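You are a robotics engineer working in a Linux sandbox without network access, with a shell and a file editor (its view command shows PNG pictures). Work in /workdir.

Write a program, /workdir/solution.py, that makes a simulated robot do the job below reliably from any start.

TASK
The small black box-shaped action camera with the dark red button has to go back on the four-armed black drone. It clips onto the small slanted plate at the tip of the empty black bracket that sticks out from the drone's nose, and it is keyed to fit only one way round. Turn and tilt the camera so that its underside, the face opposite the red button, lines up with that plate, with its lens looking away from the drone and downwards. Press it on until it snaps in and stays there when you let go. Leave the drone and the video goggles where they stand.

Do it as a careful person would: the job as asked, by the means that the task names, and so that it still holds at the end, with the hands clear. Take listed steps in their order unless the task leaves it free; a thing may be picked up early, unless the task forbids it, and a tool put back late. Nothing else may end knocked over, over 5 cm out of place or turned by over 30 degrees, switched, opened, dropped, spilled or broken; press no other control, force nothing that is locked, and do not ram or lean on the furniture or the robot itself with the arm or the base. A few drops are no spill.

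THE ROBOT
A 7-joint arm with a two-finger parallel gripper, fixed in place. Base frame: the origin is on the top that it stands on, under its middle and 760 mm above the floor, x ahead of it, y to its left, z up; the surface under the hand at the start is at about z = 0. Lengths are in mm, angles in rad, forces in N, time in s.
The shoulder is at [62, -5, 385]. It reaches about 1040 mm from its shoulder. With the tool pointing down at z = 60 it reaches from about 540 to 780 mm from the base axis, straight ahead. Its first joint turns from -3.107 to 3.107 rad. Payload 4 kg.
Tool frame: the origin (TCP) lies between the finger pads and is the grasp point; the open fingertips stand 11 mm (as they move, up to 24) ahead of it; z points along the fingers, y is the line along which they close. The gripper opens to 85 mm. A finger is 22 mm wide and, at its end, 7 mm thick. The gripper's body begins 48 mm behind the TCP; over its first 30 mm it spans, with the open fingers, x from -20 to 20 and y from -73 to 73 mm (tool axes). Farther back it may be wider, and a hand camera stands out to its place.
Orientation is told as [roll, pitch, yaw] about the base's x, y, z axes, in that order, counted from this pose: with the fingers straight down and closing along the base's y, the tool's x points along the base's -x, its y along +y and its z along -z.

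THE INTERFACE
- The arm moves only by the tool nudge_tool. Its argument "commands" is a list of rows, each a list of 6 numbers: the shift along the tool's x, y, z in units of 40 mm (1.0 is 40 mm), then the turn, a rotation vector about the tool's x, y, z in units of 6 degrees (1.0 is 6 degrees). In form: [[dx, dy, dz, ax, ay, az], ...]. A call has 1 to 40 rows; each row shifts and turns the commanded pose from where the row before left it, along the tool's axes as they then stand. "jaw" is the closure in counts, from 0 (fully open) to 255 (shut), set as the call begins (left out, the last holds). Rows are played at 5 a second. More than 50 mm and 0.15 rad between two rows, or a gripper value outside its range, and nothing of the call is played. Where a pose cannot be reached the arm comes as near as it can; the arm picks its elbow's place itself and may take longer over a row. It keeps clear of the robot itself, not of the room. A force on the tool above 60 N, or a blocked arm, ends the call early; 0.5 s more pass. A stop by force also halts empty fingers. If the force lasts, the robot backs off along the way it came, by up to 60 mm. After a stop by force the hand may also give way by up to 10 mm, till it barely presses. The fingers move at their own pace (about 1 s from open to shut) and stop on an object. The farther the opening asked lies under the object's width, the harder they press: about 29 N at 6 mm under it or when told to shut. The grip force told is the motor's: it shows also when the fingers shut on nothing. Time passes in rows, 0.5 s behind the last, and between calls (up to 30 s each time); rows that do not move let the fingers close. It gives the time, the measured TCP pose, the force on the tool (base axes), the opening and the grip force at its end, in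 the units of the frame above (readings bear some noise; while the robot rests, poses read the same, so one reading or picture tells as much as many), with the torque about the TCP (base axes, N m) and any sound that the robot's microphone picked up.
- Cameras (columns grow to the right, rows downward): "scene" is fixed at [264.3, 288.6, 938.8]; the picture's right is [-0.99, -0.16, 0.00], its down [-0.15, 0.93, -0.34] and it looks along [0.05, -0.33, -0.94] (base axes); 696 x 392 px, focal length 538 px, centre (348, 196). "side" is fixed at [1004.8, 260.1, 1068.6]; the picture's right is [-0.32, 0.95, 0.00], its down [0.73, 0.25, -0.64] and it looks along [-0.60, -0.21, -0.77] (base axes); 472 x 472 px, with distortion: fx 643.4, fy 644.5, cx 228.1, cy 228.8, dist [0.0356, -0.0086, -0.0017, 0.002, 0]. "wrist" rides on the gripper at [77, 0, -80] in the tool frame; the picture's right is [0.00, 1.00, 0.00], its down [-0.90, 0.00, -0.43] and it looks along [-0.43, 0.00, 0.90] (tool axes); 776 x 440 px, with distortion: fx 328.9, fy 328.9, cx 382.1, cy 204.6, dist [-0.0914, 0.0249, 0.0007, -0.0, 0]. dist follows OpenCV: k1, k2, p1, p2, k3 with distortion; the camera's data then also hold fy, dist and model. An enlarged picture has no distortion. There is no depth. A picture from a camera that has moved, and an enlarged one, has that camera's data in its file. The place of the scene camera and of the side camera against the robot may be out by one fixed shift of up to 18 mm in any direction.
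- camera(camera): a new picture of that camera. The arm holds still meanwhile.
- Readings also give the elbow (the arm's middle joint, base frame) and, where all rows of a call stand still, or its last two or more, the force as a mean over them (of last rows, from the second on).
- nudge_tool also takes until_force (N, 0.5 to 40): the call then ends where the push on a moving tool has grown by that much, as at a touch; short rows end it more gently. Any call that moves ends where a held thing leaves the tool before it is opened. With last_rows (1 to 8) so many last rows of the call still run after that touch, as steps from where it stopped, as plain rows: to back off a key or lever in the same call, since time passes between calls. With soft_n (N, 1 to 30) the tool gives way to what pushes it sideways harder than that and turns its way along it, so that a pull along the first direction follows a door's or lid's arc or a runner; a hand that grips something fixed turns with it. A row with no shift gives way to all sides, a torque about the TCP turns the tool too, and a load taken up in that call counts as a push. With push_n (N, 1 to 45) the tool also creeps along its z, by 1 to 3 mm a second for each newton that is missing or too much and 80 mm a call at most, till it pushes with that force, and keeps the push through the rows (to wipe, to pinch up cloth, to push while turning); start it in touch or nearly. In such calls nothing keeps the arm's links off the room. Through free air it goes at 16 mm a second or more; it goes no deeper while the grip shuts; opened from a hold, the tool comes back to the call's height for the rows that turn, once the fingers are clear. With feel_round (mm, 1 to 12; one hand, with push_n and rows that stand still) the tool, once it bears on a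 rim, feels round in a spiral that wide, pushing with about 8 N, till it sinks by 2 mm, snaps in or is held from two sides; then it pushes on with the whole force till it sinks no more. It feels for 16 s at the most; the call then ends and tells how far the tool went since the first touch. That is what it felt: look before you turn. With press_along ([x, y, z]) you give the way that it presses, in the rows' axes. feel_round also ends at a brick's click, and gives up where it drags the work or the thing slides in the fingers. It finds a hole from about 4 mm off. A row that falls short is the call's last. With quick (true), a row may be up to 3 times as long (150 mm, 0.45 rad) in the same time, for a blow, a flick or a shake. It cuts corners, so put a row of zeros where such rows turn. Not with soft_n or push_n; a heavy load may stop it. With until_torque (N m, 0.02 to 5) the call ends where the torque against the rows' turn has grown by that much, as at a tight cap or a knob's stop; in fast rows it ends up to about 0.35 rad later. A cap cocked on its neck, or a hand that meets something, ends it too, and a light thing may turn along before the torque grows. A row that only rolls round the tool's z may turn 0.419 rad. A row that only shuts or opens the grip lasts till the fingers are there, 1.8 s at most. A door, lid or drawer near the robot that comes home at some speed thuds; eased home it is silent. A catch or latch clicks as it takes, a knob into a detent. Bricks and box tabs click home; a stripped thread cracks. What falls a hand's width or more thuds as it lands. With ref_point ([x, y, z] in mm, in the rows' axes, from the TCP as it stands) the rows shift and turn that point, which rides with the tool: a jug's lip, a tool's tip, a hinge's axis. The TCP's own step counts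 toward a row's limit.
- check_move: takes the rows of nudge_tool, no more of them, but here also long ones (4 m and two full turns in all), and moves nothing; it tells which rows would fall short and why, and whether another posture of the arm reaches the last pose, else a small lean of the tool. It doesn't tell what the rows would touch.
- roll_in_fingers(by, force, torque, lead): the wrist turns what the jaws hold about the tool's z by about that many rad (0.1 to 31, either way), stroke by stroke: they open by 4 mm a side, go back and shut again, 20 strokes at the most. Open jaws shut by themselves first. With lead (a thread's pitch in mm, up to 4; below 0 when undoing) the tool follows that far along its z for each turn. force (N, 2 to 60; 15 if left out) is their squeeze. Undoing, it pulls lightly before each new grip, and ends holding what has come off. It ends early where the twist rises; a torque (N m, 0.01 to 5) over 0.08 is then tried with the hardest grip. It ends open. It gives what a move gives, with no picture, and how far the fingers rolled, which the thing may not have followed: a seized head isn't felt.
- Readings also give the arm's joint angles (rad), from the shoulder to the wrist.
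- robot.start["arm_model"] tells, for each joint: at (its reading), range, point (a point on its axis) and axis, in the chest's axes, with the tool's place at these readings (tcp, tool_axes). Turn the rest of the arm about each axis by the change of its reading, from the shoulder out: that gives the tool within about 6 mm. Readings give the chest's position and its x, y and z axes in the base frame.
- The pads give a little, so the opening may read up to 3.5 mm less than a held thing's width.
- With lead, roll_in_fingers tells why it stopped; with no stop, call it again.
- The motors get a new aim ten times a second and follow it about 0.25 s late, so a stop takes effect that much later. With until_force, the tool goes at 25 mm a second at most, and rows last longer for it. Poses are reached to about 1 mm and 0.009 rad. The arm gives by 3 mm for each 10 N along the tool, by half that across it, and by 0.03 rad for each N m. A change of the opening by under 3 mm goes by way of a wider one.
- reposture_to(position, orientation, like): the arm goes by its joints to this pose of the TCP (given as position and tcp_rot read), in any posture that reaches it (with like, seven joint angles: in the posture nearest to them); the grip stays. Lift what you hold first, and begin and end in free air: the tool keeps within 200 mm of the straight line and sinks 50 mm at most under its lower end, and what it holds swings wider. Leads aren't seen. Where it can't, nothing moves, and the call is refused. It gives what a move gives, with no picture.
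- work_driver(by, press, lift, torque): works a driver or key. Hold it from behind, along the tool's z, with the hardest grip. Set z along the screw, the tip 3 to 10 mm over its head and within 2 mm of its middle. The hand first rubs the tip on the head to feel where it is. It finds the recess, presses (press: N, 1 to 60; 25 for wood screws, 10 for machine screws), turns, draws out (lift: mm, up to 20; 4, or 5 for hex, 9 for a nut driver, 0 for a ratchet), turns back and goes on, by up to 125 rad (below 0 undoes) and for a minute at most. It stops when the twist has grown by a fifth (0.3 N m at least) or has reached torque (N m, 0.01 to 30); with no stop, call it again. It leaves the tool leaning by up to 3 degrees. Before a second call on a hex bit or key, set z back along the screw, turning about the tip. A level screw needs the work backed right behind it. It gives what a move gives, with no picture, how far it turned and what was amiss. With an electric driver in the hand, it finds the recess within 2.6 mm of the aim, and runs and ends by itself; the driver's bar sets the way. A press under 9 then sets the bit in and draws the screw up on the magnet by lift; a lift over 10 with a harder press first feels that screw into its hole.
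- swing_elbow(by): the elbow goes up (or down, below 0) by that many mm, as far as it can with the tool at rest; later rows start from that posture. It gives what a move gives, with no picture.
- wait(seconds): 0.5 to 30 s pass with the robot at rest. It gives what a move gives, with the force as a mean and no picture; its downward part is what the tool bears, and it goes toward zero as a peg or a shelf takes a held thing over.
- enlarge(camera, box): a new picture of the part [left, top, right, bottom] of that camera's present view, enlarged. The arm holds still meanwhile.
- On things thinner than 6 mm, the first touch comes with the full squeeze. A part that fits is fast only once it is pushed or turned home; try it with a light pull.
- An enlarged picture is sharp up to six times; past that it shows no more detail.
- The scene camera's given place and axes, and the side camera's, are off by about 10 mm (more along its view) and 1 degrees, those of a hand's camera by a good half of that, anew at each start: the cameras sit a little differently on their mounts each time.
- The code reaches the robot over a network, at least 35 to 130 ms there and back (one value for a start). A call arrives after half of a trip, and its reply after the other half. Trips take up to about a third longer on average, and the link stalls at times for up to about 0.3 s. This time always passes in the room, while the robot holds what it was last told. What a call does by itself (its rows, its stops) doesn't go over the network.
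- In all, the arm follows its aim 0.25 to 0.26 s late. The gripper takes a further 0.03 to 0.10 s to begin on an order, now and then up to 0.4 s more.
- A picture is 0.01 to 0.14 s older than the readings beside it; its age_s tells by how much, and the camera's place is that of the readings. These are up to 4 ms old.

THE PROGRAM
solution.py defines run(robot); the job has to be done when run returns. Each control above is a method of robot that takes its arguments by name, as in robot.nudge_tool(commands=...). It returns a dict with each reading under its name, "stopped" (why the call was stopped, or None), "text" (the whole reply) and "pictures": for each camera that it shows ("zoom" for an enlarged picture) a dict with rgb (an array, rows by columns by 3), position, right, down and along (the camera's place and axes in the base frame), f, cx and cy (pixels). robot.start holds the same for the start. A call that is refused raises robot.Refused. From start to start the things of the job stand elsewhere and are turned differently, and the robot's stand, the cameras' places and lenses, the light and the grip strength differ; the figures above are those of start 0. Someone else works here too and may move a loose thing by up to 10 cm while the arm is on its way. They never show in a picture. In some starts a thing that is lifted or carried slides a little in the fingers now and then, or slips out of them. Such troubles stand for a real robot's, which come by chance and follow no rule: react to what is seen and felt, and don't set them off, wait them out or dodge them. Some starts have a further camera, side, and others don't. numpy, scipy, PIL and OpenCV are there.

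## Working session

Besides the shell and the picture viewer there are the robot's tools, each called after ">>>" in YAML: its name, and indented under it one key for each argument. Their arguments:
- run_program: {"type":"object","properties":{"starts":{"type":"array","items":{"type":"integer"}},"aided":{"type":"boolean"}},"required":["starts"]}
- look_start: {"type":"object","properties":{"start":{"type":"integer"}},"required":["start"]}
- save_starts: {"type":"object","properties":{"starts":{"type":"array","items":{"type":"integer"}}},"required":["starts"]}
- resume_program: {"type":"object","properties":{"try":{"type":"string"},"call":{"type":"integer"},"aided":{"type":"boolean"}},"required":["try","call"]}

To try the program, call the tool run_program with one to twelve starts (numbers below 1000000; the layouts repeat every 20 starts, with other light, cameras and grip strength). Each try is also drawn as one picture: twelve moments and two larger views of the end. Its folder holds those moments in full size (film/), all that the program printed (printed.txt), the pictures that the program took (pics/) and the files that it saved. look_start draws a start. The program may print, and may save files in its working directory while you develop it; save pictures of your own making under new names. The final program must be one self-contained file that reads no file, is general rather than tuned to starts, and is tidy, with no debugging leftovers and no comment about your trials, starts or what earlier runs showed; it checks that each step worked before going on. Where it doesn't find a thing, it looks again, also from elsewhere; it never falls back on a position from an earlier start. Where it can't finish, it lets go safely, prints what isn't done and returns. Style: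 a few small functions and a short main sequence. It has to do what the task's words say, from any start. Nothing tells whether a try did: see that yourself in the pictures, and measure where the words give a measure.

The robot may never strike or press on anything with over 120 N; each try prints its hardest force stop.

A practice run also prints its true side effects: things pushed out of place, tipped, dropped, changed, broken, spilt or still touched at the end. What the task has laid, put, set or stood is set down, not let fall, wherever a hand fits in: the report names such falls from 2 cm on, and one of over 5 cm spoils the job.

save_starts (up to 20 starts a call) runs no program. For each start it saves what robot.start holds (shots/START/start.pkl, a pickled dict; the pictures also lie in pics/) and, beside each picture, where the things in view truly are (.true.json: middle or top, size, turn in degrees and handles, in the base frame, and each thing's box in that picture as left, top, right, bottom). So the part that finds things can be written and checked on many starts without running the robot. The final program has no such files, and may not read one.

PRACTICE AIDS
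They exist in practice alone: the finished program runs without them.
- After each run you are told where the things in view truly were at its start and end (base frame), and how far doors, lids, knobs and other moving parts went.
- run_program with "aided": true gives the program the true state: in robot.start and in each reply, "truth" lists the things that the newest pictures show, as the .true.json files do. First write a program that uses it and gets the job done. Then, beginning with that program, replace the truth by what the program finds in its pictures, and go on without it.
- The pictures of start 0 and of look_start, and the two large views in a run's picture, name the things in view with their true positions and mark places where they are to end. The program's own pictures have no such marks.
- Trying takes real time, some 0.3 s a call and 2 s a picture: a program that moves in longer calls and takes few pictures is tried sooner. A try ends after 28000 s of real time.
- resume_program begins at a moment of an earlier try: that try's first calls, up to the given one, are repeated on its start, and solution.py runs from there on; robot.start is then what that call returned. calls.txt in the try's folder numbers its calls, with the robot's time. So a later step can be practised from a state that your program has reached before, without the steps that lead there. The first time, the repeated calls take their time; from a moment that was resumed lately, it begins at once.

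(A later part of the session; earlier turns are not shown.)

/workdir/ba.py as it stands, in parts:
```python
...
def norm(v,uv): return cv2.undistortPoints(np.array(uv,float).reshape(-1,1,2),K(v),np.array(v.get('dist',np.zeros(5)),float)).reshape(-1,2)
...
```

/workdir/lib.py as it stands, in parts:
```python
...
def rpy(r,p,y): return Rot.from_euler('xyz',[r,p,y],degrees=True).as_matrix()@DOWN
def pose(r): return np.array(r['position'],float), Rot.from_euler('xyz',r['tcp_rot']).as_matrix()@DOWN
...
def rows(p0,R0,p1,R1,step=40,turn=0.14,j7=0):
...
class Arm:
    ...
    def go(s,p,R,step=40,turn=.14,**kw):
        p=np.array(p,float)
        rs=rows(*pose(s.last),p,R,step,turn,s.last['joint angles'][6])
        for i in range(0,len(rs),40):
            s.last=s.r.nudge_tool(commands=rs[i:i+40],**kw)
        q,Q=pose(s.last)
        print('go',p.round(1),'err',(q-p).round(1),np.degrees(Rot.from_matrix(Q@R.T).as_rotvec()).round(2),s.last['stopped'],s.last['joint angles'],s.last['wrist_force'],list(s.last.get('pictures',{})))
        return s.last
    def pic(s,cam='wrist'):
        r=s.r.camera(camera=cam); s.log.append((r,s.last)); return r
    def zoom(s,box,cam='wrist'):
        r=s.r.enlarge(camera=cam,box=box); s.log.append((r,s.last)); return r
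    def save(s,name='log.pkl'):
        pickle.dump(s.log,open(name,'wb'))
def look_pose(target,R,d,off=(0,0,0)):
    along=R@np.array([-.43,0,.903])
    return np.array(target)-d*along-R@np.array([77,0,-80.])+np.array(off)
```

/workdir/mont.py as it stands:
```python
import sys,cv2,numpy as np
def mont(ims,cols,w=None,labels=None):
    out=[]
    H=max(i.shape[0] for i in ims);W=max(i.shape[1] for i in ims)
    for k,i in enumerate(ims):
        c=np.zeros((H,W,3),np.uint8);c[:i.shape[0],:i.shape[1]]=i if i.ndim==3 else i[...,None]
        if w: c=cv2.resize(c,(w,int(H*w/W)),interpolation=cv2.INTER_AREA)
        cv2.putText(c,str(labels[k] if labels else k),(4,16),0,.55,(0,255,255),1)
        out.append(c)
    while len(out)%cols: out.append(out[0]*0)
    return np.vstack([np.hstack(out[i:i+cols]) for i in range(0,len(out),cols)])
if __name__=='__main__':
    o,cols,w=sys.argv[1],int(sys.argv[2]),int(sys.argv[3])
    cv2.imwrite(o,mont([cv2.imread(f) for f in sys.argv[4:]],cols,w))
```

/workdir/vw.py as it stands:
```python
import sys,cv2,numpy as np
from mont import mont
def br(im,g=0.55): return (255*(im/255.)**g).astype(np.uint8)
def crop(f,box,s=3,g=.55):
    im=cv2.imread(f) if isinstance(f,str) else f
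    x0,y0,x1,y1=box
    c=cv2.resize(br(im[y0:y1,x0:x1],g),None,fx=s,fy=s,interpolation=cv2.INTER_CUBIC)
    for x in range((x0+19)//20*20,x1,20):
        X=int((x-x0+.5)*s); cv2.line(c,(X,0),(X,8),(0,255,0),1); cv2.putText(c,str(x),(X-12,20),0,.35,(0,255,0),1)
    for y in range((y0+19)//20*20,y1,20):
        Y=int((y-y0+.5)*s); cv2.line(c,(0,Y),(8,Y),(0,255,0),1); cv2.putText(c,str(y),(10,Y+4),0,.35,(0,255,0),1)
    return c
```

```bash
cd /workdir; cat >> lib.py <<'E'
def show(r,tag=''):
    extra=[l for l in r['text'].split('\n') if l.split(':')[0] not in ('time','position','tcp_rot','wrist_force','wrist_torque','grip_width','grip_force','joint angles','elbow','chest position','chest axes',"joints allow a turn about the tool's z of")]
    print(tag,r.get('time'),r.get('position'),r.get('tcp_rot'),'F',r.get('wrist_force'),'T',r.get('wrist_torque'),'w',r.get('grip_width'),r.get('grip_force'),r['stopped'],extra)
    for t in r.get('truth') or []:
        if t['name'] in('action camera','camera tilt mount','camera record button'): print('     ',t['name'],t['centre'],t.get('yaw'),t.get('tilt'),t.get('now'))
E
cat > body.py <<'E'
Z6=[0.]*6
def run(robot):
    a=Arm(robot)
    def n(rows,tag='',**kw):
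        a.last=robot.nudge_tool(commands=rows,**kw); show(a.last,tag); return a.last
    R=rpy(0,0,0)
    a.go([338,178.5,150],R); show(a.last)
    for i in range(2):
        a.last=robot.wait(seconds=.5); show(a.last,'wait')
    n([Z6],'zero')
    a.go([338,178.5,100],R,jaw=80); n([Z6]*2)
    a.go([338,178.5,100],R); n([Z6]*2)
    a.pic()
    a.go([338,178.5,33],R,step=20); n([Z6]*2)
    a.pic()
    n([Z6]*5,'close',jaw=255)
    a.pic()
    a.go([338,178.5,200],R); show(a.pic())
    a.go([450,150,260],rpy(0,0,180))
    Rf=np.array([[1,0,0],[0,0,-1],[0,1,0.]])
    a.go([569,0,170],rpy(-60,0,0)@np.diag([-1,1,-1.])@rpy(0,0,180))
    a.go([569,0,145],Rf); show(a.pic()); a.pic('side'); a.pic('scene')
    a.go([569.2,-45,144.7],Rf,step=15); n([Z6]*2); a.go([569.2,-45,144.7],Rf); n([Z6]*2);show(a.pic()); a.pic('side'); a.pic('scene')
    for i in range(4):
        r=n([[0,0,2/40,0,0,0]]*20,'press',until_force=8)
        show(a.pic())
        if r['stopped']: break
    a.pic('side'); a.pic('scene')
    a.save()
E
cat lib.py body.py > solution.py; python3 -c "
from lib import *
print((rpy(-60,0,0)@np.diag([-1,1,-1.])@rpy(0,0,180)).round(2))"
```

```text
[[ 1.   -0.    0.  ]
 [-0.   -0.5  -0.87]
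 [ 0.    0.87 -0.5 ]]
```

>>> run_program:
  starts: [1]
  aided: true

```text
start 1: the program ran to its end; ended at 34 s after 33 calls; force stops 0; side effects: action camera is still touched; picture: runs/004_start1/film.png
truly, at the start (base frame, mm): camera tilt mount middle [557.0, -110.0, 145.0], turned to -0.0 degrees (shut 0.0, open 45.0); camera record button middle [330.0, 180.0, 46.0], slid to -0.0 (shut 0.0, open 1.0); camera power button middle [384.0, 180.0, 24.0], slid to -0.0 (shut 0.0, open 1.0); action camera middle [350.0, 175.0, 23.0], turned 0.0 degrees; front right motor middle [327.0, -87.0, 210.0], turned to -0.0 degrees (shut 0.0, open 360.0)
truly, at the end (base frame, mm): camera tilt mount middle [557.0, -110.0, 145.0], turned to 0.0 degrees (shut 0.0, open 45.0); camera record button middle [565.0, -50.0, 145.0], slid to -0.0 (shut 0.0, open 1.0); action camera middle [554.0, -77.0, 141.0], turned -160.0 degrees; goggles top strap middle [602.0, -3.0, 41.0]; video goggles middle [615.0, -107.0, 43.0], turned -170.0 degrees; goggles band down button middle [595.0, -178.0, 83.0], slid to -0.0 (shut 0.0, open 1.0); goggles channel down button middle [580.0, -181.0, 83.0], slid to -0.0 (shut 0.0, open 1.0); goggles menu button middle [614.0, -174.0, 83.0], slid to -0.0 (shut 0.0, open 1.0); goggles band up button middle [626.0, -172.0, 83.0], slid to -0.0 (shut 0.0, open 1.0); goggles channel up button middle [637.0, -170.0, 83.0], slid to -0.0 (shut 0.0, open 1.0); goggles power button middle [649.0, -167.0, 83.0], slid to -0.0 (shut 0.0, open 1.0); goggles antenna middle [671.0, -168.0, 125.0], turned -170.0 degrees; second goggles side strap middle [511.0, 3.0, 17.0]; goggles search button middle [683.0, -160.0, 83.0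], slid to -0.0 (shut 0.0, open 1.0); throttle stick middle [430.0, -142.0, 68.0], turned to -25.0 degrees (shut -25.0, open 25.0); goggles head pad middle [590.0, 47.0, 4.0], turned -170.0 degrees
truly, parts that move: camera tilt mount turns from 0 (shut) to 45 (open) degrees: -0 at the start, -0 to -0 on the way, 0 at the end; camera record button slides from 0 (shut) to 1 (open) mm: -0 at the start, -0 to -0 on the way, -0 at the end; camera power button slides from 0 (shut) to 1 (open) mm: -0 at the start, -0 to -0 on the way, -0 at the end; front right motor turns from 0 (shut) to 360 (open) degrees: -0 at the start, -0 to -0 on the way, -0 at the end; transmitter power button slides from 0 (shut) to 1 (open) mm: -0 at the start, -0 to -0 on the way, -0 at the end; transmitter bind button slides from 0 (shut) to 1 (open) mm: -0 at the start, -0 to -0 on the way, -0 at the end; transmitter beeper button slides from 0 (shut) to 1 (open) mm: -0 at the start, -0 to -0 on the way, -0 at the end; transmitter calibrate button slides from 0 (shut) to 1 (open) mm: -0 at the start, -0 to -0 on the way, -0 at the end
 0. 170.] err [ 1.2 -2.7 -0.7] [-0.27 -0.12  0.21] None [0.888, 1.26, 0.815, 1.37, 0.204, 1.143, -0.494] [0.9, 0.4, -1.4] []
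go [569.   0. 145.] err [-0.7  0.9  1.3] [-0.07 -0.11 -0.21] None [0.92, 1.676, 0.902, 1.049, 0.314, 1.511, -0.63] [0.0, 0.8, -1.0] []
 None None None F None T None w None None None ['taken']
      camera tilt mount [557.0, -110.0, 145.0] None None -0.0
      camera record button [565.0, 11.0, 147.0] None None -0.0
      action camera [553.0, -17.0, 143.0] -160.0 90 None
go [569.2 -45.  144.7] err [-0.5  1.4  0.2] [ 0.1  -0.   -0.21] None [0.894, 1.669, 0.909, 1.155, 0.333, 1.389, -0.653] [-0.1, 0.4, -1.2] []
 28.4 [568.7, -43.4, 144.7] [1.569, 0.0, 3.138] F [0.6, -0.2, -1.4] T [0.0, -0.02, 0.01] w 30.8 28.4 None ['mean force: [0.14, -0.35, -1.42]']
      camera tilt mount [557.0, -110.0, 145.0] None None -0.0
      camera record button [565.0, -33.0, 146.0] None None -0.0
      action camera [554.0, -61.0, 142.0] -160.0 90 None
go [569.2 -45.  144.7] err [ 0.1 -0.5 -1.1] [0.1  0.   0.32] None [0.897, 1.67, 0.909, 1.166, 0.335, 1.374, -0.658] [-0.2, 0.4, -0.8] []
 30.2 [569.3, -45.3, 143.5] [1.567, 0.0, -3.136] F [0.7, -1.0, -1.7] T [0.04, -0.02, 0.0] w 30.8 28.7 None ['mean force: [0.28, 0.29, -1.33]']
      camera tilt mount [557.0, -110.0, 145.0] None None -0.0
      camera record button [566.0, -35.0, 145.0] None None -0.0
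      action camera [555.0, -63.0, 140.0] -160.0 90 None
 None None None F None T None w None None None ['taken']
      camera tilt mount [557.0, -110.0, 145.0] None None -0.0
      camera record button [566.0, -35.0, 145.0] None None -0.0
      action camera [555.0, -63.0, 140.0] -160.0 90 None
press 33.5 [568.5, -59.9, 144.0] [1.569, 0.0, -3.138] F [0.1, 0.4, -1.1] T [0.02, 0.0, -0.03] w 30.8 29.0 stopped in row 11: the force on the tool changed by as much as was asked; the commanded pose now lies on the row's line, as far along as the tool got ["stopped in row 11: the force on the tool changed by as much as was asked; the commanded pose now lies on the row's line, as far along as the tool got"]
      camera tilt mount [557.0, -110.0, 145.0] None None 0.0
      camera record button [565.0, -50.0, 145.0] None None -0.0
      action camera [554.0, -77.0, 141.0] -160.0 90 None
 None None None F None T None w None None None ['taken']
      camera tilt mount [557.0, -110.0, 145.0] None None 0.0
      camera record button [565.0, -50.0, 145.0] None None -0.0
      action camera [554.0, -77.0, 141.0] -160.0 90 None
```

```bash
cd /workdir; head -52 runs/004_start1/printed.txt | grep -v "tilt mount" | cut -c1-200; ls runs/004_start1/pics | grep png | tr '\n' ' '; python3 - <<'E'
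from vw import *
import glob
fs=sorted(glob.glob('runs/004_start1/pics/*.png'))[3:]
fs=[f for f in fs if 'wrist' in f]+[f for f in fs if 'side' in f][-1:]
cv2.imwrite('view/a.png',mont([br(cv2.imread(f),.7) for f in fs],3,520,[f[-13:-4] for f in fs]))
E
```

```text
go [338.  178.5 150. ] err [-1.   1.7  0.6] [0. 0. 0.] None [0.387, 0.538, -0.244, 2.218, 0.311, 0.417, 2.257] [0.5, 0.4, 0.9] []
 2.2 [337.0, 180.2, 150.6] [0.0, 0.0, 0.0] F [0.5, 0.4, 0.9] T [0.03, -0.04, 0.0] w 85.3 0.2 None []
      camera record button [330.0, 180.0, 46.0] None None -0.0
      action camera [350.0, 175.0, 23.0] 0.0 0 None
wait 3.3 [337.3, 180.4, 150.7] [0.0, 0.0, 0.0] F [-0.3, 0.5, -0.3] T [0.01, 0.0, 0.03] w 85.3 0.0 None ['mean force: [-0.08, 0.01, -0.14]']
      camera record button [330.0, 180.0, 46.0] None None -0.0
      action camera [350.0, 175.0, 23.0] 0.0 0 None
wait 4.4 [337.3, 180.4, 150.7] [0.0, 0.0, 0.0] F [-0.4, -0.3, -0.3] T [0.0, 0.01, -0.01] w 85.3 0.0 None ['mean force: [0.06, 0.03, -0.08]']
      camera record button [330.0, 180.0, 46.0] None None -0.0
      action camera [350.0, 175.0, 23.0] 0.0 0 None
zero 5.2 [337.3, 180.4, 150.7] [0.0, 0.0, 0.0] F [0.1, -0.9, 0.6] T [-0.01, 0.03, -0.01] w 85.3 0.1 None ['mean force: [-0.26, 0.0, 0.12]']
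      camera record button [330.0, 180.0, 46.0] None None -0.0
      action camera [350.0, 175.0, 23.0] 0.0 0 None
go [338.  178.5 100. ] err [-1.2 -1.8 -0.3] [0.   0.11 0.  ] None [0.456, 0.675, -0.145, 2.25, 0.387, 0.239, 2.196] [0.4, -0.2, -0.1] []
 7.3 [336.9, 176.7, 100.0] [0.0, 0.0, 0.0] F [0.4, -0.4, -0.4] T [0.0, -0.02, 0.0] w 58.1 0.0 None ['mean force: [0.09, -0.13, 0.15]']
      camera record button [330.0, 180.0, 46.0] None None -0.0
      action camera [350.0, 175.0, 23.0] 0.0 0 None
go [338.  178.5 100. ] err [ 0.4 -0.2  0.1] [0. 0. 0.] None [0.457, 0.675, -0.147, 2.244, 0.386, 0.244, 2.194] [-0.2, 0.3, -0.7] []
 9.2 [338.3, 178.1, 100.1] [0.0, 0.0, 0.0] F [-0.1, -0.8, 0.3] T [-0.01, -0.01, -0.01] w 58.1 0.0 None ['mean force: [-0.15, -0.07, 0.22]']
      camera record button [330.0, 180.0, 46.0] None None -0.0
      action camera [350.0, 175.0, 23.0] 0.0 0 None
go [338.  178.5  33. ] err [ 0.5 -1.3 -2.1] [0.   0.11 0.  ] None [0.552, 0.876, -0.016, 2.243, 0.435, 0.028, 2.145] [0.5, 0.3, 0.3] []
 11.8 [338.3, 177.2, 31.3] [0.0, 0.0, 0.0] F [0.2, 0.7, -0.5] T [-0.01, 0.0, -0.03] w 58.1 0.1 None ['mean force: [-0.06, 0.12, 0.15]']
      action camera [350.0, 175.0, 23.0] 0.0 0 None
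      camera record button [330.0, 180.0, 46.0] None None -0.0
close 14.2 [338.3, 177.2, 31.3] [0.0, 0.0, 0.0] F [-0.3, 0.3, 0.5] T [-0.05, 0.0, -0.02] w 31.2 28.4 None ['mean force: [-0.15, 0.22, 0.26]']
      action camera [350.0, 174.0, 23.0] 0.0 0 None
      camera record button [330.0, 179.0, 46.0] None None -0.0
go [338.  178.5 200. ] err [ 4.1 -0.6 -2.7] [0. 0. 0.] None [0.286, 0.433, -0.354, 2.161, 0.265, 0.588, 2.309] [-0.1, 0.2, -1.3] []
 None None None F None T None w None None None ['taken']
      camera record button [337.0, 180.0, 211.0] None None -0.0
      action camera [355.0, 175.0, 187.0] 0.0 5 None
go [450. 150. 260.] err [-3.9  2.   3.3] [0.11 0.   0.02] None [0.728, 0.438, 0.496, 1.847, -0.26, 0.92, -0.115] [-0.4, -0.7, -0.5] []
go [569.   0. 170.] err [ 1.2 -2.7 -0.7] [-0.27 -0.12  0.21] None [0.888, 1.26, 0.815, 1.37, 0.204, 1.143, -0.494] [0.9, 0.4, -1.4] []
go [569.   0. 145.] err [-0.7  0.9  1.3] [-0.07 -0.11 -0.21] None [0.92, 1.676, 0.902, 1.049, 0.314, 1.511, -0.63] [0.0, 0.8, -1.0] []
 None None None F None T None w None None None ['taken']
      camera record button [565.0, 11.0, 147.0] None None -0.0
      action camera [553.0, -17.0, 143.0] -160.0 90 None
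go [569.2 -45.  144.7] err [-0.5  1.4  0.2] [ 0.1  -0.   -0.21] None [0.894, 1.669, 0.909, 1.155, 0.333, 1.389, -0.653] [-0.1, 0.4, -1.2] []
 28.4 [568.7, -43.4, 144.7] [1.569, 0.0, 3.138] F [0.6, -0.2, -1.4] T [0.0, -0.02, 0.01] w 30.8 28.4 None ['mean force: [0.14, -0.35, -1.42]']
      camera record button [565.0, -33.0, 146.0] None None -0.0
000_scene.png 000_side.png 000_wrist.png 010_wrist.png 014_wrist.png 016_wrist.png 019_wrist.png 024_wrist.png 025_side.png 026_scene.png 031_wrist.png 032_side.png 033_scene.png 035_wrist.png 036_side.png 037_scene.png 
```

View /workdir/view/a.png

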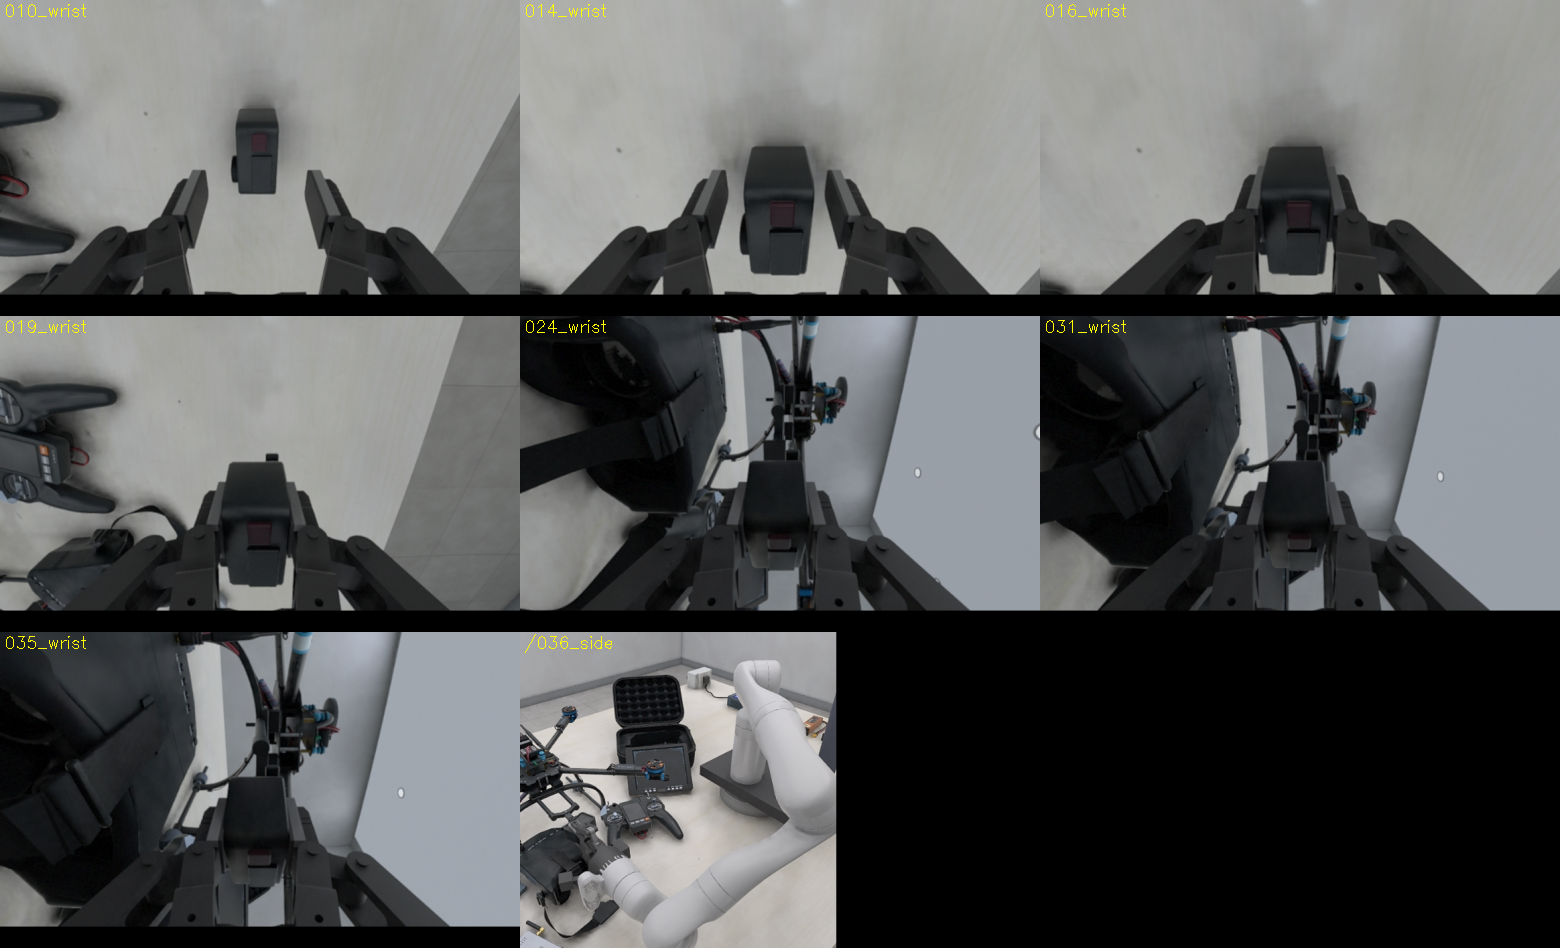

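```bash
cd /workdir; ls runs/004_start1/film; python3 - <<'E'
from vw import *
P='runs/004_start1/pics/'
cv2.imwrite('view/a.png',mont([crop(P+'019_wrist.png',(300,180,480,420),2.5),crop(P+'016_wrist.png',(300,180,480,420),2.5),crop(P+'037_scene.png',(270,140,450,380),2.5)],3))
E
```

```text
00_0s.png
01_5s.png
02_5s.png
03_11s.png
04_16s.png
05_22s.png
06_22s.png
07_26s.png
08_31s.png
09_34s.png
10_34s.png
11_34s.png
```

View /workdir/view/a.png

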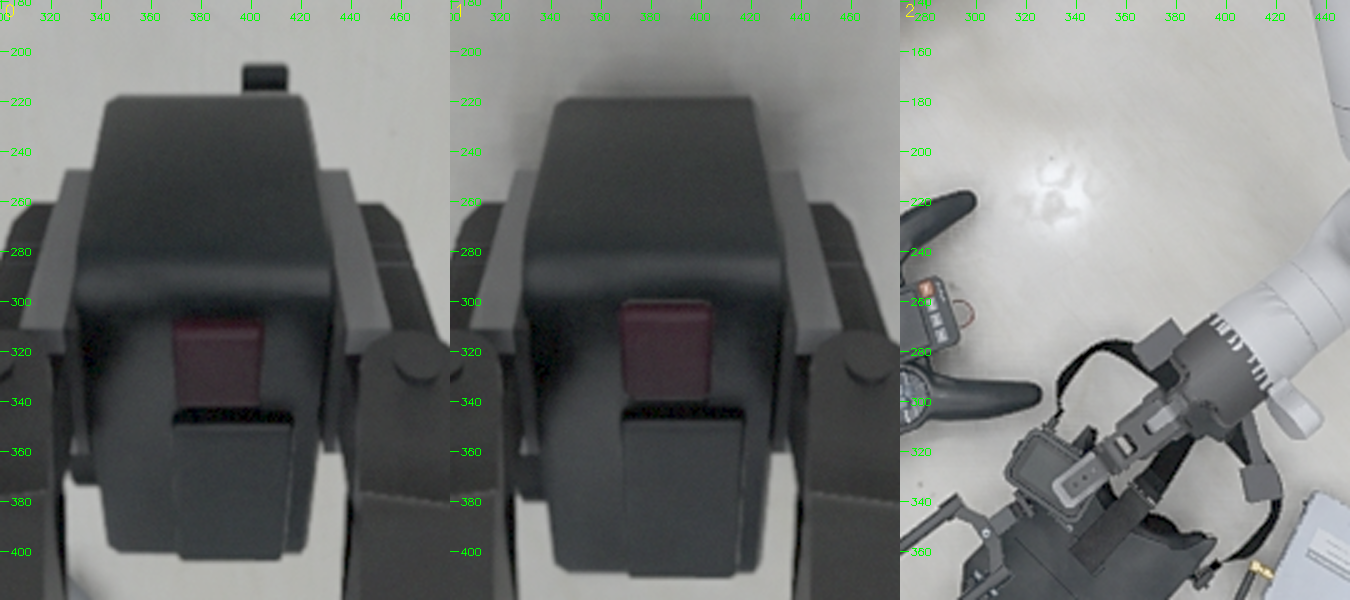

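```bash
cd /workdir; python3 - <<'E'
s=open('lib.py').read()
s=s.replace("rs=rows(*pose(s.last),p,R,step,turn,s.last['joint angles'][6])","rs=rows(s.p,s.R,p,R,step,turn,s.last['joint angles'][6]); s.p,s.R=p,R")
s=s.replace("        q,Q=pose(s.last)\n","        q,Q=pose(s.last)\n        if s.last['stopped']: s.p,s.R=q,Q\n")
s=s.replace("if t['name'] in('action camera','camera tilt mount','camera record button'): print('     ',t['name'],t['centre'],t.get('yaw'),t.get('tilt'),t.get('now'))","if t['name']=='action camera' or (t['name'].startswith('camera') and abs(t.get('now',0))>.05): print('     ',t['name'],t['centre'],t.get('yaw'),t.get('tilt'),t.get('now'))")
open('lib.py','w').write(s)
E
cat > body.py <<'E'
Z6=[0.]*6
def run(robot):
    a=Arm(robot)
    def n(rows,tag='',**kw):
        a.last=robot.nudge_tool(commands=rows,**kw); show(a.last,tag); return a.last
    R=rpy(0,0,0)
    a.go([338,178.5,300],R)
    a.go([338,178.5,100],R,jaw=80)
    a.pic()
    a.go([338,178.5,33],R,step=20)
    n([Z6]*5,'close',jaw=255)
    a.go([338,178.5,50],R); show(a.last)
    for i in range(4):
        a.last=robot.wait(seconds=2); show(a.last,'wait')
    a.pic()
    a.go([338,178.5,200],R); show(a.last); a.pic(); a.zoom([300,170,470,270])
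    for i in range(3):
        a.last=robot.wait(seconds=2); show(a.last,'wait')
    a.pic()
    a.go([450,150,260],rpy(0,0,180)); show(a.last); a.pic()
    a.save()
E
cat lib.py body.py > solution.py
```

```text
(no output)
```

>>> run_program:
  starts: [1,2]
  aided: true

```text
start 1: the program ran to its end; ended at 34 s after 20 calls; force stops 0; side effects: action camera is still touched; picture: runs/005_start1/film.png
truly, at the start (base frame, mm): camera tilt mount middle [557.0, -110.0, 145.0], turned to -0.0 degrees (shut 0.0, open 45.0); camera record button middle [330.0, 180.0, 46.0], slid to -0.0 (shut 0.0, open 1.0); camera power button middle [384.0, 180.0, 24.0], slid to -0.0 (shut 0.0, open 1.0); action camera middle [350.0, 175.0, 23.0], turned 0.0 degrees; front right motor middle [327.0, -87.0, 210.0], turned to -0.0 degrees (shut 0.0, open 360.0)
truly, at the end (base frame, mm): camera tilt mount middle [557.0, -110.0, 145.0], turned to -0.0 degrees (shut 0.0, open 45.0); camera record button middle [458.0, 148.0, 272.0], slid to -0.0 (shut 0.0, open 1.0); action camera middle [438.0, 153.0, 250.0], turned -180.0 degrees; camera power button middle [404.0, 148.0, 250.0], slid to -0.0 (shut 0.0, open 1.0); front right motor middle [327.0, -87.0, 210.0], turned to -0.0 degrees (shut 0.0, open 360.0); second goggles side strap middle [511.0, 3.0, 17.0]; goggles top strap middle [602.0, -3.0, 41.0]; goggles head pad middle [590.0, 47.0, 4.0], turned -170.0 degrees; transmitter bind button middle [380.0, -86.0, 57.0], slid to -0.0 (shut 0.0, open 1.0); transmitter beeper button middle [394.0, -90.0, 57.0], slid to -0.0 (shut 0.0, open 1.0); transmitter power button middle [367.0, -82.0, 57.0], slid to -0.0 (shut 0.0, open 1.0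); transmitter calibrate button middle [407.0, -94.0, 57.0], slid to -0.0 (shut 0.0, open 1.0); first goggles side strap middle [674.0, 34.0, 18.0]; throttle stick middle [430.0, -142.0, 68.0], turned to -25.0 degrees (shut -25.0, open 25.0); pitch stick middle [314.0, -117.0, 70.0], turned to 0.0 degrees (shut 0.0, open 25.0); roll gimbal middle [314.0, -117.0, 51.0], turned to -0.0 degrees (shut 0.0, open 25.0)
truly, parts that move: camera tilt mount turns from 0 (shut) to 45 (open) degrees: -0 at the start, -0 to -0 on the way, -0 at the end; camera record button slides from 0 (shut) to 1 (open) mm: -0 at the start, -0 to -0 on the way, -0 at the end; camera power button slides from 0 (shut) to 1 (open) mm: -0 at the start, -0 to -0 on the way, -0 at the end; front right motor turns from 0 (shut) to 360 (open) degrees: -0 at the start, -0 to -0 on the way, -0 at the end; transmitter power button slides from 0 (shut) to 1 (open) mm: -0 at the start, -0 to -0 on the way, -0 at the end; transmitter bind button slides from 0 (shut) to 1 (open) mm: -0 at the start, -0 to -0 on the way, -0 at the end; transmitter beeper button slides from 0 (shut) to 1 (open) mm: -0 at the start, -0 to -0 on the way, -0 at the end; transmitter calibrate button slides from 0 (shut) to 1 (open) mm: -0 at the start, -0 to -0 on the way, -0 at the end
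2.18] [-0.9, -0.1, 0.3] []
close 7.1 [338.2, 178.6, 32.3] [0.002, 0.0, 0.0] F [0.3, -0.3, 0.1] T [-0.03, 0.0, 0.01] w 30.9 29.0 None ['mean force: [0.08, -0.03, 0.36]']
      action camera [350.0, 176.0, 23.0] 0.0 0 None
go [338.  178.5  50. ] err [-0.4 -0.3 -1. ] [0. 0. 0.] None [0.536, 0.822, -0.042, 2.25, 0.401, 0.077, 2.176] [0.1, -0.4, -1.4] []
 7.9 [337.6, 178.2, 49.0] [0.0, 0.0, 0.0] F [0.1, -0.4, -1.4] T [-0.01, 0.03, -0.01] w 30.9 28.8 None []
      action camera [349.0, 175.0, 40.0] 0.0 0 None
wait 10.6 [337.8, 178.4, 48.8] [0.002, 0.0, 0.0] F [-0.2, 0.3, -2.0] T [0.03, 0.02, 0.02] w 30.9 28.7 None ['mean force: [-0.02, 0.03, -1.27]']
      action camera [350.0, 176.0, 40.0] 0.0 0 None
wait 13.2 [337.8, 178.4, 48.8] [0.002, 0.0, 0.0] F [-0.5, -0.2, -0.6] T [-0.01, 0.04, 0.04] w 30.9 28.7 None ['mean force: [-0.05, -0.05, -1.32]']
      action camera [350.0, 176.0, 40.0] 0.0 0 None
wait 15.8 [337.8, 178.4, 48.8] [0.002, 0.0, 0.0] F [0.6, 0.0, -1.6] T [0.02, 0.04, 0.01] w 30.9 28.2 None ['mean force: [0.06, 0.05, -1.11]']
      action camera [350.0, 176.0, 40.0] 0.0 0 None
wait 18.4 [337.8, 178.5, 48.8] [0.002, 0.0, 0.0] F [0.8, -0.3, -2.0] T [0.0, 0.01, 0.0] w 30.9 28.9 None ['mean force: [-0.02, 0.11, -1.51]']
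      action camera [350.0, 176.0, 40.0] 0.0 0 None
go [338.  178.5 200. ] err [1.  0.7 1.1] [ 0.11 -0.06  0.  ] None [0.309, 0.417, -0.335, 2.166, 0.241, 0.59, 2.327] [-0.8, -0.2, -1.6] []
 20.0 [339.0, 179.2, 201.1] [0.002, -0.001, 0.0] F [-0.8, -0.2, -1.6] T [-0.01, 0.05, 0.01] w 30.9 28.5 None []
      action camera [351.0, 176.0, 192.0] 0.0 0 None
wait 22.9 [339.0, 179.2, 200.4] [0.002, 0.0, 0.0] F [-0.7, -0.3, -2.3] T [0.0, 0.02, 0.01] w 30.9 28.7 None ['mean force: [-0.07, -0.02, -1.23]']
      action camera [351.0, 176.0, 191.0] 0.0 0 None
wait 25.5 [339.0, 179.3, 200.4] [0.002, 0.0, 0.0] F [-0.3, -0.3, -1.0] T [-0.03, -0.01, 0.01] w 30.9 28.7 None ['mean force: [-0.1, -0.06, -1.46]']
      action camera [351.0, 176.0, 191.0] 0.0 0 None
wait 28.1 [339.0, 179.3, 200.4] [0.002, 0.0, 0.0] F [0.6, 0.0, -0.9] T [0.03, -0.01, 0.0] w 30.9 29.0 None ['mean force: [0.04, -0.08, -1.4]']
      action camera [351.0, 176.0, 191.0] 0.0 0 None
go [450. 150. 260.] err [ 0.3 -0.3 -1.1] [ 0.06 -0.11  0.09] None [0.726, 0.452, 0.504, 1.845, -0.272, 0.911, -0.093] [-0.2, -0.7, -0.8] []
 33.5 [450.3, 149.7, 258.9] [-0.001, 0.002, -3.14] F [-0.2, -0.7, -0.8] T [-0.01, 0.01, 0.0] w 30.9 28.8 None []
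      action camera [438.0, 153.0, 250.0] -180.0 0 None

start 2: the program ran to its end; ended at 33 s after 20 calls; force stops 0; side effects: action camera is still touched; picture: runs/005_start2/film.png
truly, at the start (base frame, mm): camera tilt mount middle [557.0, -110.0, 145.0], turned to -0.0 degrees (shut 0.0, open 45.0); front right motor middle [327.0, -87.0, 210.0], turned to -0.0 degrees (shut 0.0, open 360.0); camera record button middle [330.0, 180.0, 46.0], slid to -0.0 (shut 0.0, open 1.0); camera power button middle [384.0, 180.0, 24.0], slid to -0.0 (shut 0.0, open 1.0); action camera middle [350.0, 175.0, 23.0], turned 0.0 degrees; second goggles side strap middle [511.0, 2.0, 17.0]; goggles top strap middle [602.0, -3.0, 41.0]; transmitter bind button middle [380.0, -86.0, 57.0], slid to -0.0 (shut 0.0, open 1.0); transmitter power button middle [367.0, -82.0, 57.0], slid to -0.0 (shut 0.0, open 1.0); transmitter beeper button middle [393.0, -90.0, 57.0], slid to -0.0 (shut 0.0, open 1.0); goggles head pad middle [590.0, 47.0, 4.0], turned -171.0 degrees; transmitter calibrate button middle [407.0, -94.0, 57.0], slid to -0.0 (shut 0.0, open 1.0); throttle stick middle [430.0, -142.0, 68.0], turned to -25.0 degrees (shut -25.0, open 25.0); pitch stick middle [314.0, -117.0, 70.0], turned to 0.0 degrees (shut 0.0, open 25.0); first goggles side strap middle [674.0, 34.0, 18.0]; roll gimbal middle [314.0, -117.0, 51.0], turned to -0.0 degrees (shut 0.0, open 25.0)
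truly, at the end (base frame, mm): camera tilt mount middle [557.0, -110.0, 145.0], turned to -0.0 degrees (shut 0.0, open 45.0); camera record button middle [458.0, 149.0, 272.0], slid to -0.0 (shut 0.0, open 1.0); action camera middle [438.0, 154.0, 250.0], turned -180.0 degrees; camera power button middle [403.0, 149.0, 250.0], slid to -0.0 (shut 0.0, open 1.0); front right motor middle [327.0, -87.0, 210.0], turned to -0.0 degrees (shut 0.0, open 360.0); second goggles side strap middle [511.0, 2.0, 17.0]; goggles top strap middle [602.0, -3.0, 41.0]; goggles head pad middle [590.0, 47.0, 4.0], turned -171.0 degrees; transmitter bind button middle [380.0, -86.0, 57.0], slid to -0.0 (shut 0.0, open 1.0); transmitter beeper button middle [393.0, -90.0, 57.0], slid to -0.0 (shut 0.0, open 1.0); transmitter power button middle [367.0, -82.0, 57.0], slid to -0.0 (shut 0.0, open 1.0); transmitter calibrate button middle [407.0, -94.0, 57.0], slid to -0.0 (shut 0.0, open 1.0); first goggles side strap middle [674.0, 34.0, 18.0]; throttle stick middle [430.0, -142.0, 68.0], turned to -25.0 degrees (shut -25.0, open 25.0); pitch stick middle [314.0, -117.0, 70.0], turned to 0.0 degrees (shut 0.0, open 25.0); roll gimbal middle [314.0, -117.0, 51.0], turned to -0.0 degrees (shut 0.0, open 25.0)
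truly, parts that move: camera tilt mount turns from 0 (shut) to 45 (open) degrees: -0 at the start, -0 to -0 on the way, -0 at the end; front right motor turns from 0 (shut) to 360 (open) degrees: -0 at the start, -0 to -0 on the way, -0 at the end; camera record button slides from 0 (shut) to 1 (open) mm: -0 at the start, -0 to -0 on the way, -0 at the end; camera power button slides from 0 (shut) to 1 (open) mm: -0 at the start, -0 to -0 on the way, -0 at the end; transmitter bind button slides from 0 (shut) to 1 (open) mm: -0 at the start, -0 to -0 on the way, -0 at the end; transmitter power button slides from 0 (shut) to 1 (open) mm: -0 at the start, -0 to -0 on the way, -0 at the end; transmitter beeper button slides from 0 (shut) to 1 (open) mm: -0 at the start, -0 to -0 on the way, -0 at the end; transmitter calibrate button slides from 0 (shut) to 1 (open) mm: -0 at the start, -0 to -0 on the way, -0 at the end
 0.5] []
close 6.8 [337.3, 178.8, 33.4] [0.002, 0.0, -0.002] F [0.4, 0.1, 0.2] T [0.02, 0.0, -0.02] w 30.7 39.9 None ['mean force: [0.02, 0.18, 0.15]']
      action camera [350.0, 176.0, 23.0] 0.0 0 None
go [338.  178.5  50. ] err [-1.   0.3  0.2] [ 0.    0.   -0.11] None [0.454, 0.827, -0.157, 2.246, 0.997, 0.138, 1.588] [0.0, 0.7, -0.8] []
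 7.6 [337.0, 178.8, 50.2] [0.0, 0.0, -0.002] F [0.0, 0.7, -0.8] T [0.03, 0.01, 0.0] w 30.7 39.5 None []
      action camera [350.0, 176.0, 40.0] 0.0 0 None
wait 10.2 [337.1, 179.4, 50.2] [0.0, 0.0, -0.002] F [-0.9, 0.4, -0.4] T [0.02, 0.04, -0.03] w 30.7 39.7 None ['mean force: [0.05, -0.05, -1.29]']
      action camera [350.0, 176.0, 40.0] 0.0 0 None
wait 12.7 [337.1, 179.4, 50.1] [0.0, 0.0, -0.002] F [0.3, -1.0, -2.1] T [-0.03, 0.0, 0.02] w 30.7 40.0 None ['mean force: [0.0, 0.11, -1.26]']
      action camera [350.0, 176.0, 40.0] 0.0 0 None
wait 15.3 [337.1, 179.4, 50.2] [0.0, 0.0, -0.002] F [0.0, 0.0, -1.5] T [0.01, 0.03, 0.02] w 30.7 39.7 None ['mean force: [-0.08, -0.19, -1.37]']
      action camera [350.0, 176.0, 40.0] 0.0 0 None
wait 17.9 [337.1, 179.4, 50.2] [0.0, 0.0, -0.002] F [-0.1, -0.7, -0.6] T [0.03, 0.02, 0.03] w 30.7 39.7 None ['mean force: [-0.09, 0.01, -1.29]']
      action camera [350.0, 176.0, 40.0] 0.0 0 None
go [338.  178.5 200. ] err [-0.3 -0.2  0.7] [ 0.    0.   -0.11] None [0.017, 0.508, -0.738, 2.159, 0.553, 0.67, 2.002] [1.2, -0.6, -2.0] []
 19.5 [337.7, 178.3, 200.7] [0.0, 0.0, -0.002] F [1.2, -0.6, -2.0] T [0.02, 0.01, 0.01] w 30.7 39.7 None []
      action camera [350.0, 175.0, 191.0] 0.0 0 None
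wait 22.3 [337.7, 178.6, 200.7] [0.0, 0.0, -0.002] F [-0.3, -0.7, -0.9] T [0.01, 0.03, 0.01] w 30.7 39.1 None ['mean force: [0.08, 0.12, -1.25]']
      action camera [350.0, 176.0, 191.0] 0.0 0 None
wait 24.9 [337.7, 178.6, 200.7] [0.0, 0.0, -0.002] F [0.0, -0.2, -1.1] T [-0.03, 0.01, -0.04] w 30.7 39.8 None ['mean force: [-0.04, -0.1, -1.33]']
      action camera [350.0, 176.0, 191.0] 0.0 0 None
wait 27.4 [337.7, 178.6, 200.7] [0.0, 0.0, -0.002] F [-0.2, 0.8, -2.3] T [-0.01, 0.03, 0.01] w 30.7 39.9 None ['mean force: [-0.18, 0.15, -1.22]']
      action camera [350.0, 176.0, 191.0] 0.0 0 None
go [450. 150. 260.] err [ 0.5  0.8 -0.5] [ 0.29 -0.23 -0.02] None [0.401, 0.424, 0.054, 1.831, -0.033, 0.881, -0.332] [0.1, -0.4, -1.2] []
 32.7 [450.5, 150.8, 259.5] [-0.005, 0.004, -3.142] F [0.1, -0.4, -1.2] T [-0.01, -0.03, -0.03] w 30.7 39.4 None []
      action camera [438.0, 154.0, 250.0] -180.0 0 None
```

```bash
cd /workdir; cat > body.py <<'E'
Z6=[0.]*6
def run(robot):
    a=Arm(robot)
    def n(rows,tag='',**kw):
        a.last=robot.nudge_tool(commands=rows,**kw); show(a.last,tag); return a.last
    Rf=np.array([[1,0,0],[0,0,-1],[0,1,0.]])
    a.go([569,20,190],rpy(-60,0,0)@np.diag([-1,1,-1.])@rpy(0,0,180))
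    a.go([569,20,145],Rf); show(a.last); a.pic(); a.pic('scene'); a.zoom([270,280,420,380],'scene')
    a.go([569.2,-60,144.7],Rf,step=15); n([Z6]*2)
    r=n([[0,0,2/40,0,0,0]]*15,'press',until_force=6)
    for i in range(4):
        r=n([[0,0,1.5/40,0,0,0],Z6,Z6,Z6],'more')
        if np.linalg.norm(r['wrist_force'])>20: break
    a.pic(); a.pic('side'); a.zoom([270,280,420,380],'scene')
    a.save()
E
cat lib.py body.py > solution.py; ls runs/005_start1/pics | grep png | tr '\n' ' '
```

```text
000_scene.png 000_side.png 000_wrist.png 003_wrist.png 014_wrist.png 016_wrist.png 017_zoom.png 022_wrist.png 025_wrist.png 
```

>>> resume_program:
  try: "005_start1"
  call: 19
  aided: true

```text
start 1: the program ran to its end; ended at 49 s after 15 calls; force stops 0; side effects: action camera is still touched; picture: runs/006_start1/film.png
truly, at the start (base frame, mm): camera tilt mount middle [557.0, -110.0, 145.0], turned to -0.0 degrees (shut 0.0, open 45.0); camera record button middle [330.0, 180.0, 46.0], slid to -0.0 (shut 0.0, open 1.0); camera power button middle [384.0, 180.0, 24.0], slid to -0.0 (shut 0.0, open 1.0); action camera middle [350.0, 175.0, 23.0], turned 0.0 degrees; front right motor middle [327.0, -87.0, 210.0], turned to -0.0 degrees (shut 0.0, open 360.0)
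truly, at the end (base frame, mm): camera tilt mount middle [557.0, -110.0, 145.0], turned to 0.1 degrees (shut 0.0, open 45.0); camera record button middle [577.0, -59.0, 146.0], slid to -0.0 (shut 0.0, open 1.0); action camera middle [557.0, -81.0, 142.0], turned 180.0 degrees; camera power button middle [523.0, -81.0, 146.0], slid to -0.0 (shut 0.0, open 1.0); video goggles middle [615.0, -107.0, 43.0], turned -170.0 degrees; goggles band down button middle [595.0, -178.0, 83.0], slid to -0.0 (shut 0.0, open 1.0); goggles channel down button middle [580.0, -181.0, 83.0], slid to -0.0 (shut 0.0, open 1.0); goggles menu button middle [614.0, -174.0, 83.0], slid to -0.0 (shut 0.0, open 1.0); goggles top strap middle [602.0, -3.0, 41.0]; goggles band up button middle [626.0, -172.0, 83.0], slid to -0.0 (shut 0.0, open 1.0); goggles channel up button middle [637.0, -170.0, 83.0], slid to -0.0 (shut 0.0, open 1.0); goggles power button middle [649.0, -167.0, 83.0], slid to -0.0 (shut 0.0, open 1.0); goggles antenna middle [671.0, -168.0, 125.0], turned -170.0 degrees; goggles search button middle [683.0, -160.0, 83.0], slid to -0.0 (shut 0.0, open 1.0); second goggles side strap middle [511.0, 3.0, 17.0]; throttle stick middle [430.0, -142.0, 68.0], turned to -25.0 degrees (shut -25.0, open 25.0)
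truly, parts that move: camera tilt mount turns from 0 (shut) to 45 (open) degrees: -0 at the start, -0 to 0.1 on the way, 0.1 at the end; camera record button slides from 0 (shut) to 1 (open) mm: -0 at the start, -0 to -0 on the way, -0 at the end; camera power button slides from 0 (shut) to 1 (open) mm: -0 at the start, -0 to -0 on the way, -0 at the end; front right motor turns from 0 (shut) to 360 (open) degrees: -0 at the start, -0 to -0 on the way, -0 at the end; transmitter power button slides from 0 (shut) to 1 (open) mm: -0 at the start, -0 to -0 on the way, -0 at the end; transmitter bind button slides from 0 (shut) to 1 (open) mm: -0 at the start, -0 to -0 on the way, -0 at the end; transmitter beeper button slides from 0 (shut) to 1 (open) mm: -0 at the start, -0 to -0 on the way, -0 at the end; transmitter calibrate button slides from 0 (shut) to 1 (open) mm: -0 at the start, -0 to -0 on the way, -0 at the end
go [569.  20. 190.] err [ 0.  -1.3  1.7] [-0.1   0.   -0.21] None [0.908, 1.227, 0.815, 1.332, 0.206, 1.222, -0.482] [-0.1, -0.2, -1.3] []
go [569.  20. 145.] err [0.  0.7 1.8] [-0.18  0.17  0.03] None [0.927, 1.681, 0.892, 0.991, 0.318, 1.571, -0.618] [-0.4, 0.8, -1.7] []
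 36.9 [569.0, 20.7, 146.8] [1.574, -0.003, -3.141] F [-0.4, 0.8, -1.7] T [0.0, -0.07, 0.05] w 30.6 29.1 None []
      action camera [557.0, 12.0, 144.0] -180.0 90 None
go [569.2 -60.  144.7] err [ 1.1 -1.2 -1.2] [-0.07  0.29  0.03] None [0.883, 1.677, 0.923, 1.187, 0.333, 1.342, -0.653] [-0.5, 0.4, -1.0] []
 40.2 [570.4, -60.9, 143.5] [1.572, -0.003, 3.142] F [0.3, -0.7, -1.4] T [0.01, 0.0, -0.01] w 30.6 28.7 None ['mean force: [0.05, 0.01, -1.03]']
      action camera [559.0, -70.0, 140.0] -180.0 90 None
press 42.7 [568.7, -71.7, 144.4] [1.572, -0.003, 3.142] F [-0.4, 1.2, -0.9] T [0.01, -0.01, -0.02] w 30.6 29.1 stopped in row 9: the force on the tool changed by as much as was asked; the commanded pose now lies on the row's line, as far along as the tool got ['heard: snap', "stopped in row 9: the force on the tool changed by as much as was asked; the commanded pose now lies on the row's line, as far along as the tool got"]
      action camera [557.0, -81.0, 142.0] 180.0 90 None
more 44.1 [568.7, -71.7, 144.4] [1.571, -0.003, 3.142] F [-0.5, 2.3, -2.1] T [0.03, -0.02, -0.07] w 30.6 29.3 None ['mean force: [-0.47, 2.88, -2.28]']
      action camera [557.0, -81.0, 142.0] 180.0 90 None
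more 45.6 [568.7, -71.7, 144.4] [1.571, -0.003, 3.142] F [0.2, 2.9, -2.7] T [0.0, -0.01, -0.06] w 30.6 29.2 None ['mean force: [0.66, 3.18, -2.57]']
      camera tilt mount [557.0, -110.0, 145.0] None None 0.1
      action camera [557.0, -81.0, 142.0] -180.0 90 None
more 47.1 [568.7, -71.8, 144.4] [1.571, -0.003, 3.142] F [-3.3, 6.9, -1.6] T [-0.02, 0.0, -0.11] w 30.6 28.7 None ['mean force: [-2.62, 7.06, -1.98]']
      camera tilt mount [557.0, -110.0, 145.0] None None 0.1
      action camera [557.0, -81.0, 142.0] 180.0 90 None
more 48.5 [568.8, -71.8, 144.4] [1.571, -0.003, 3.142] F [-1.4, 7.6, -2.8] T [0.01, -0.03, -0.09] w 30.6 29.0 None ['mean force: [-1.54, 8.06, -2.0]']
      camera tilt mount [557.0, -110.0, 145.0] None None 0.1
      action camera [557.0, -81.0, 142.0] 180.0 90 None
```

```bash
cd /workdir; cat > body.py <<'E'
Z6=[0.]*6
def run(robot):
    a=Arm(robot)
    def n(rows,tag='',**kw):
        a.last=robot.nudge_tool(commands=rows,**kw); show(a.last,tag); return a.last
    for i in range(4):
        r=n([[0,0,-1.5/40,0,0,0],Z6,Z6,Z6],'pull')
    r=n([[0,0,1.5/40,0,0,0],Z6,Z6,Z6],'back')
    n([Z6]*4,'open',jaw=110)
    n([[0,0,-.25,0,0,0]]*8,'out')
    a.pic()
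    a.p,a.R=pose(a.last)
    M=[557,-90,145]
    for (ro,pi,ya,d) in [(0,-45,-90,200),(0,0,180,230)]:
        R=rpy(ro,pi,ya)
        a.go(look_pose(M,R,d),R)
        r=a.pic();show(r)
        z=a.zoom([282,145,482,265])
    a.save()
E
cat lib.py body.py > solution.py; cat runs/006_start1/calls.txt | tail -12 | tr '\n' ';'
```

```text
23 37.2 s camera;24 37.4 s enlarge;25 39.2 s nudge_tool;26 40.2 s nudge_tool;27 42.7 s nudge_tool;28 44.1 s nudge_tool;29 45.6 s nudge_tool;30 47.1 s nudge_tool;31 48.5 s nudge_tool;32 48.6 s camera;33 48.8 s camera;34 49.0 s enlarge;
```

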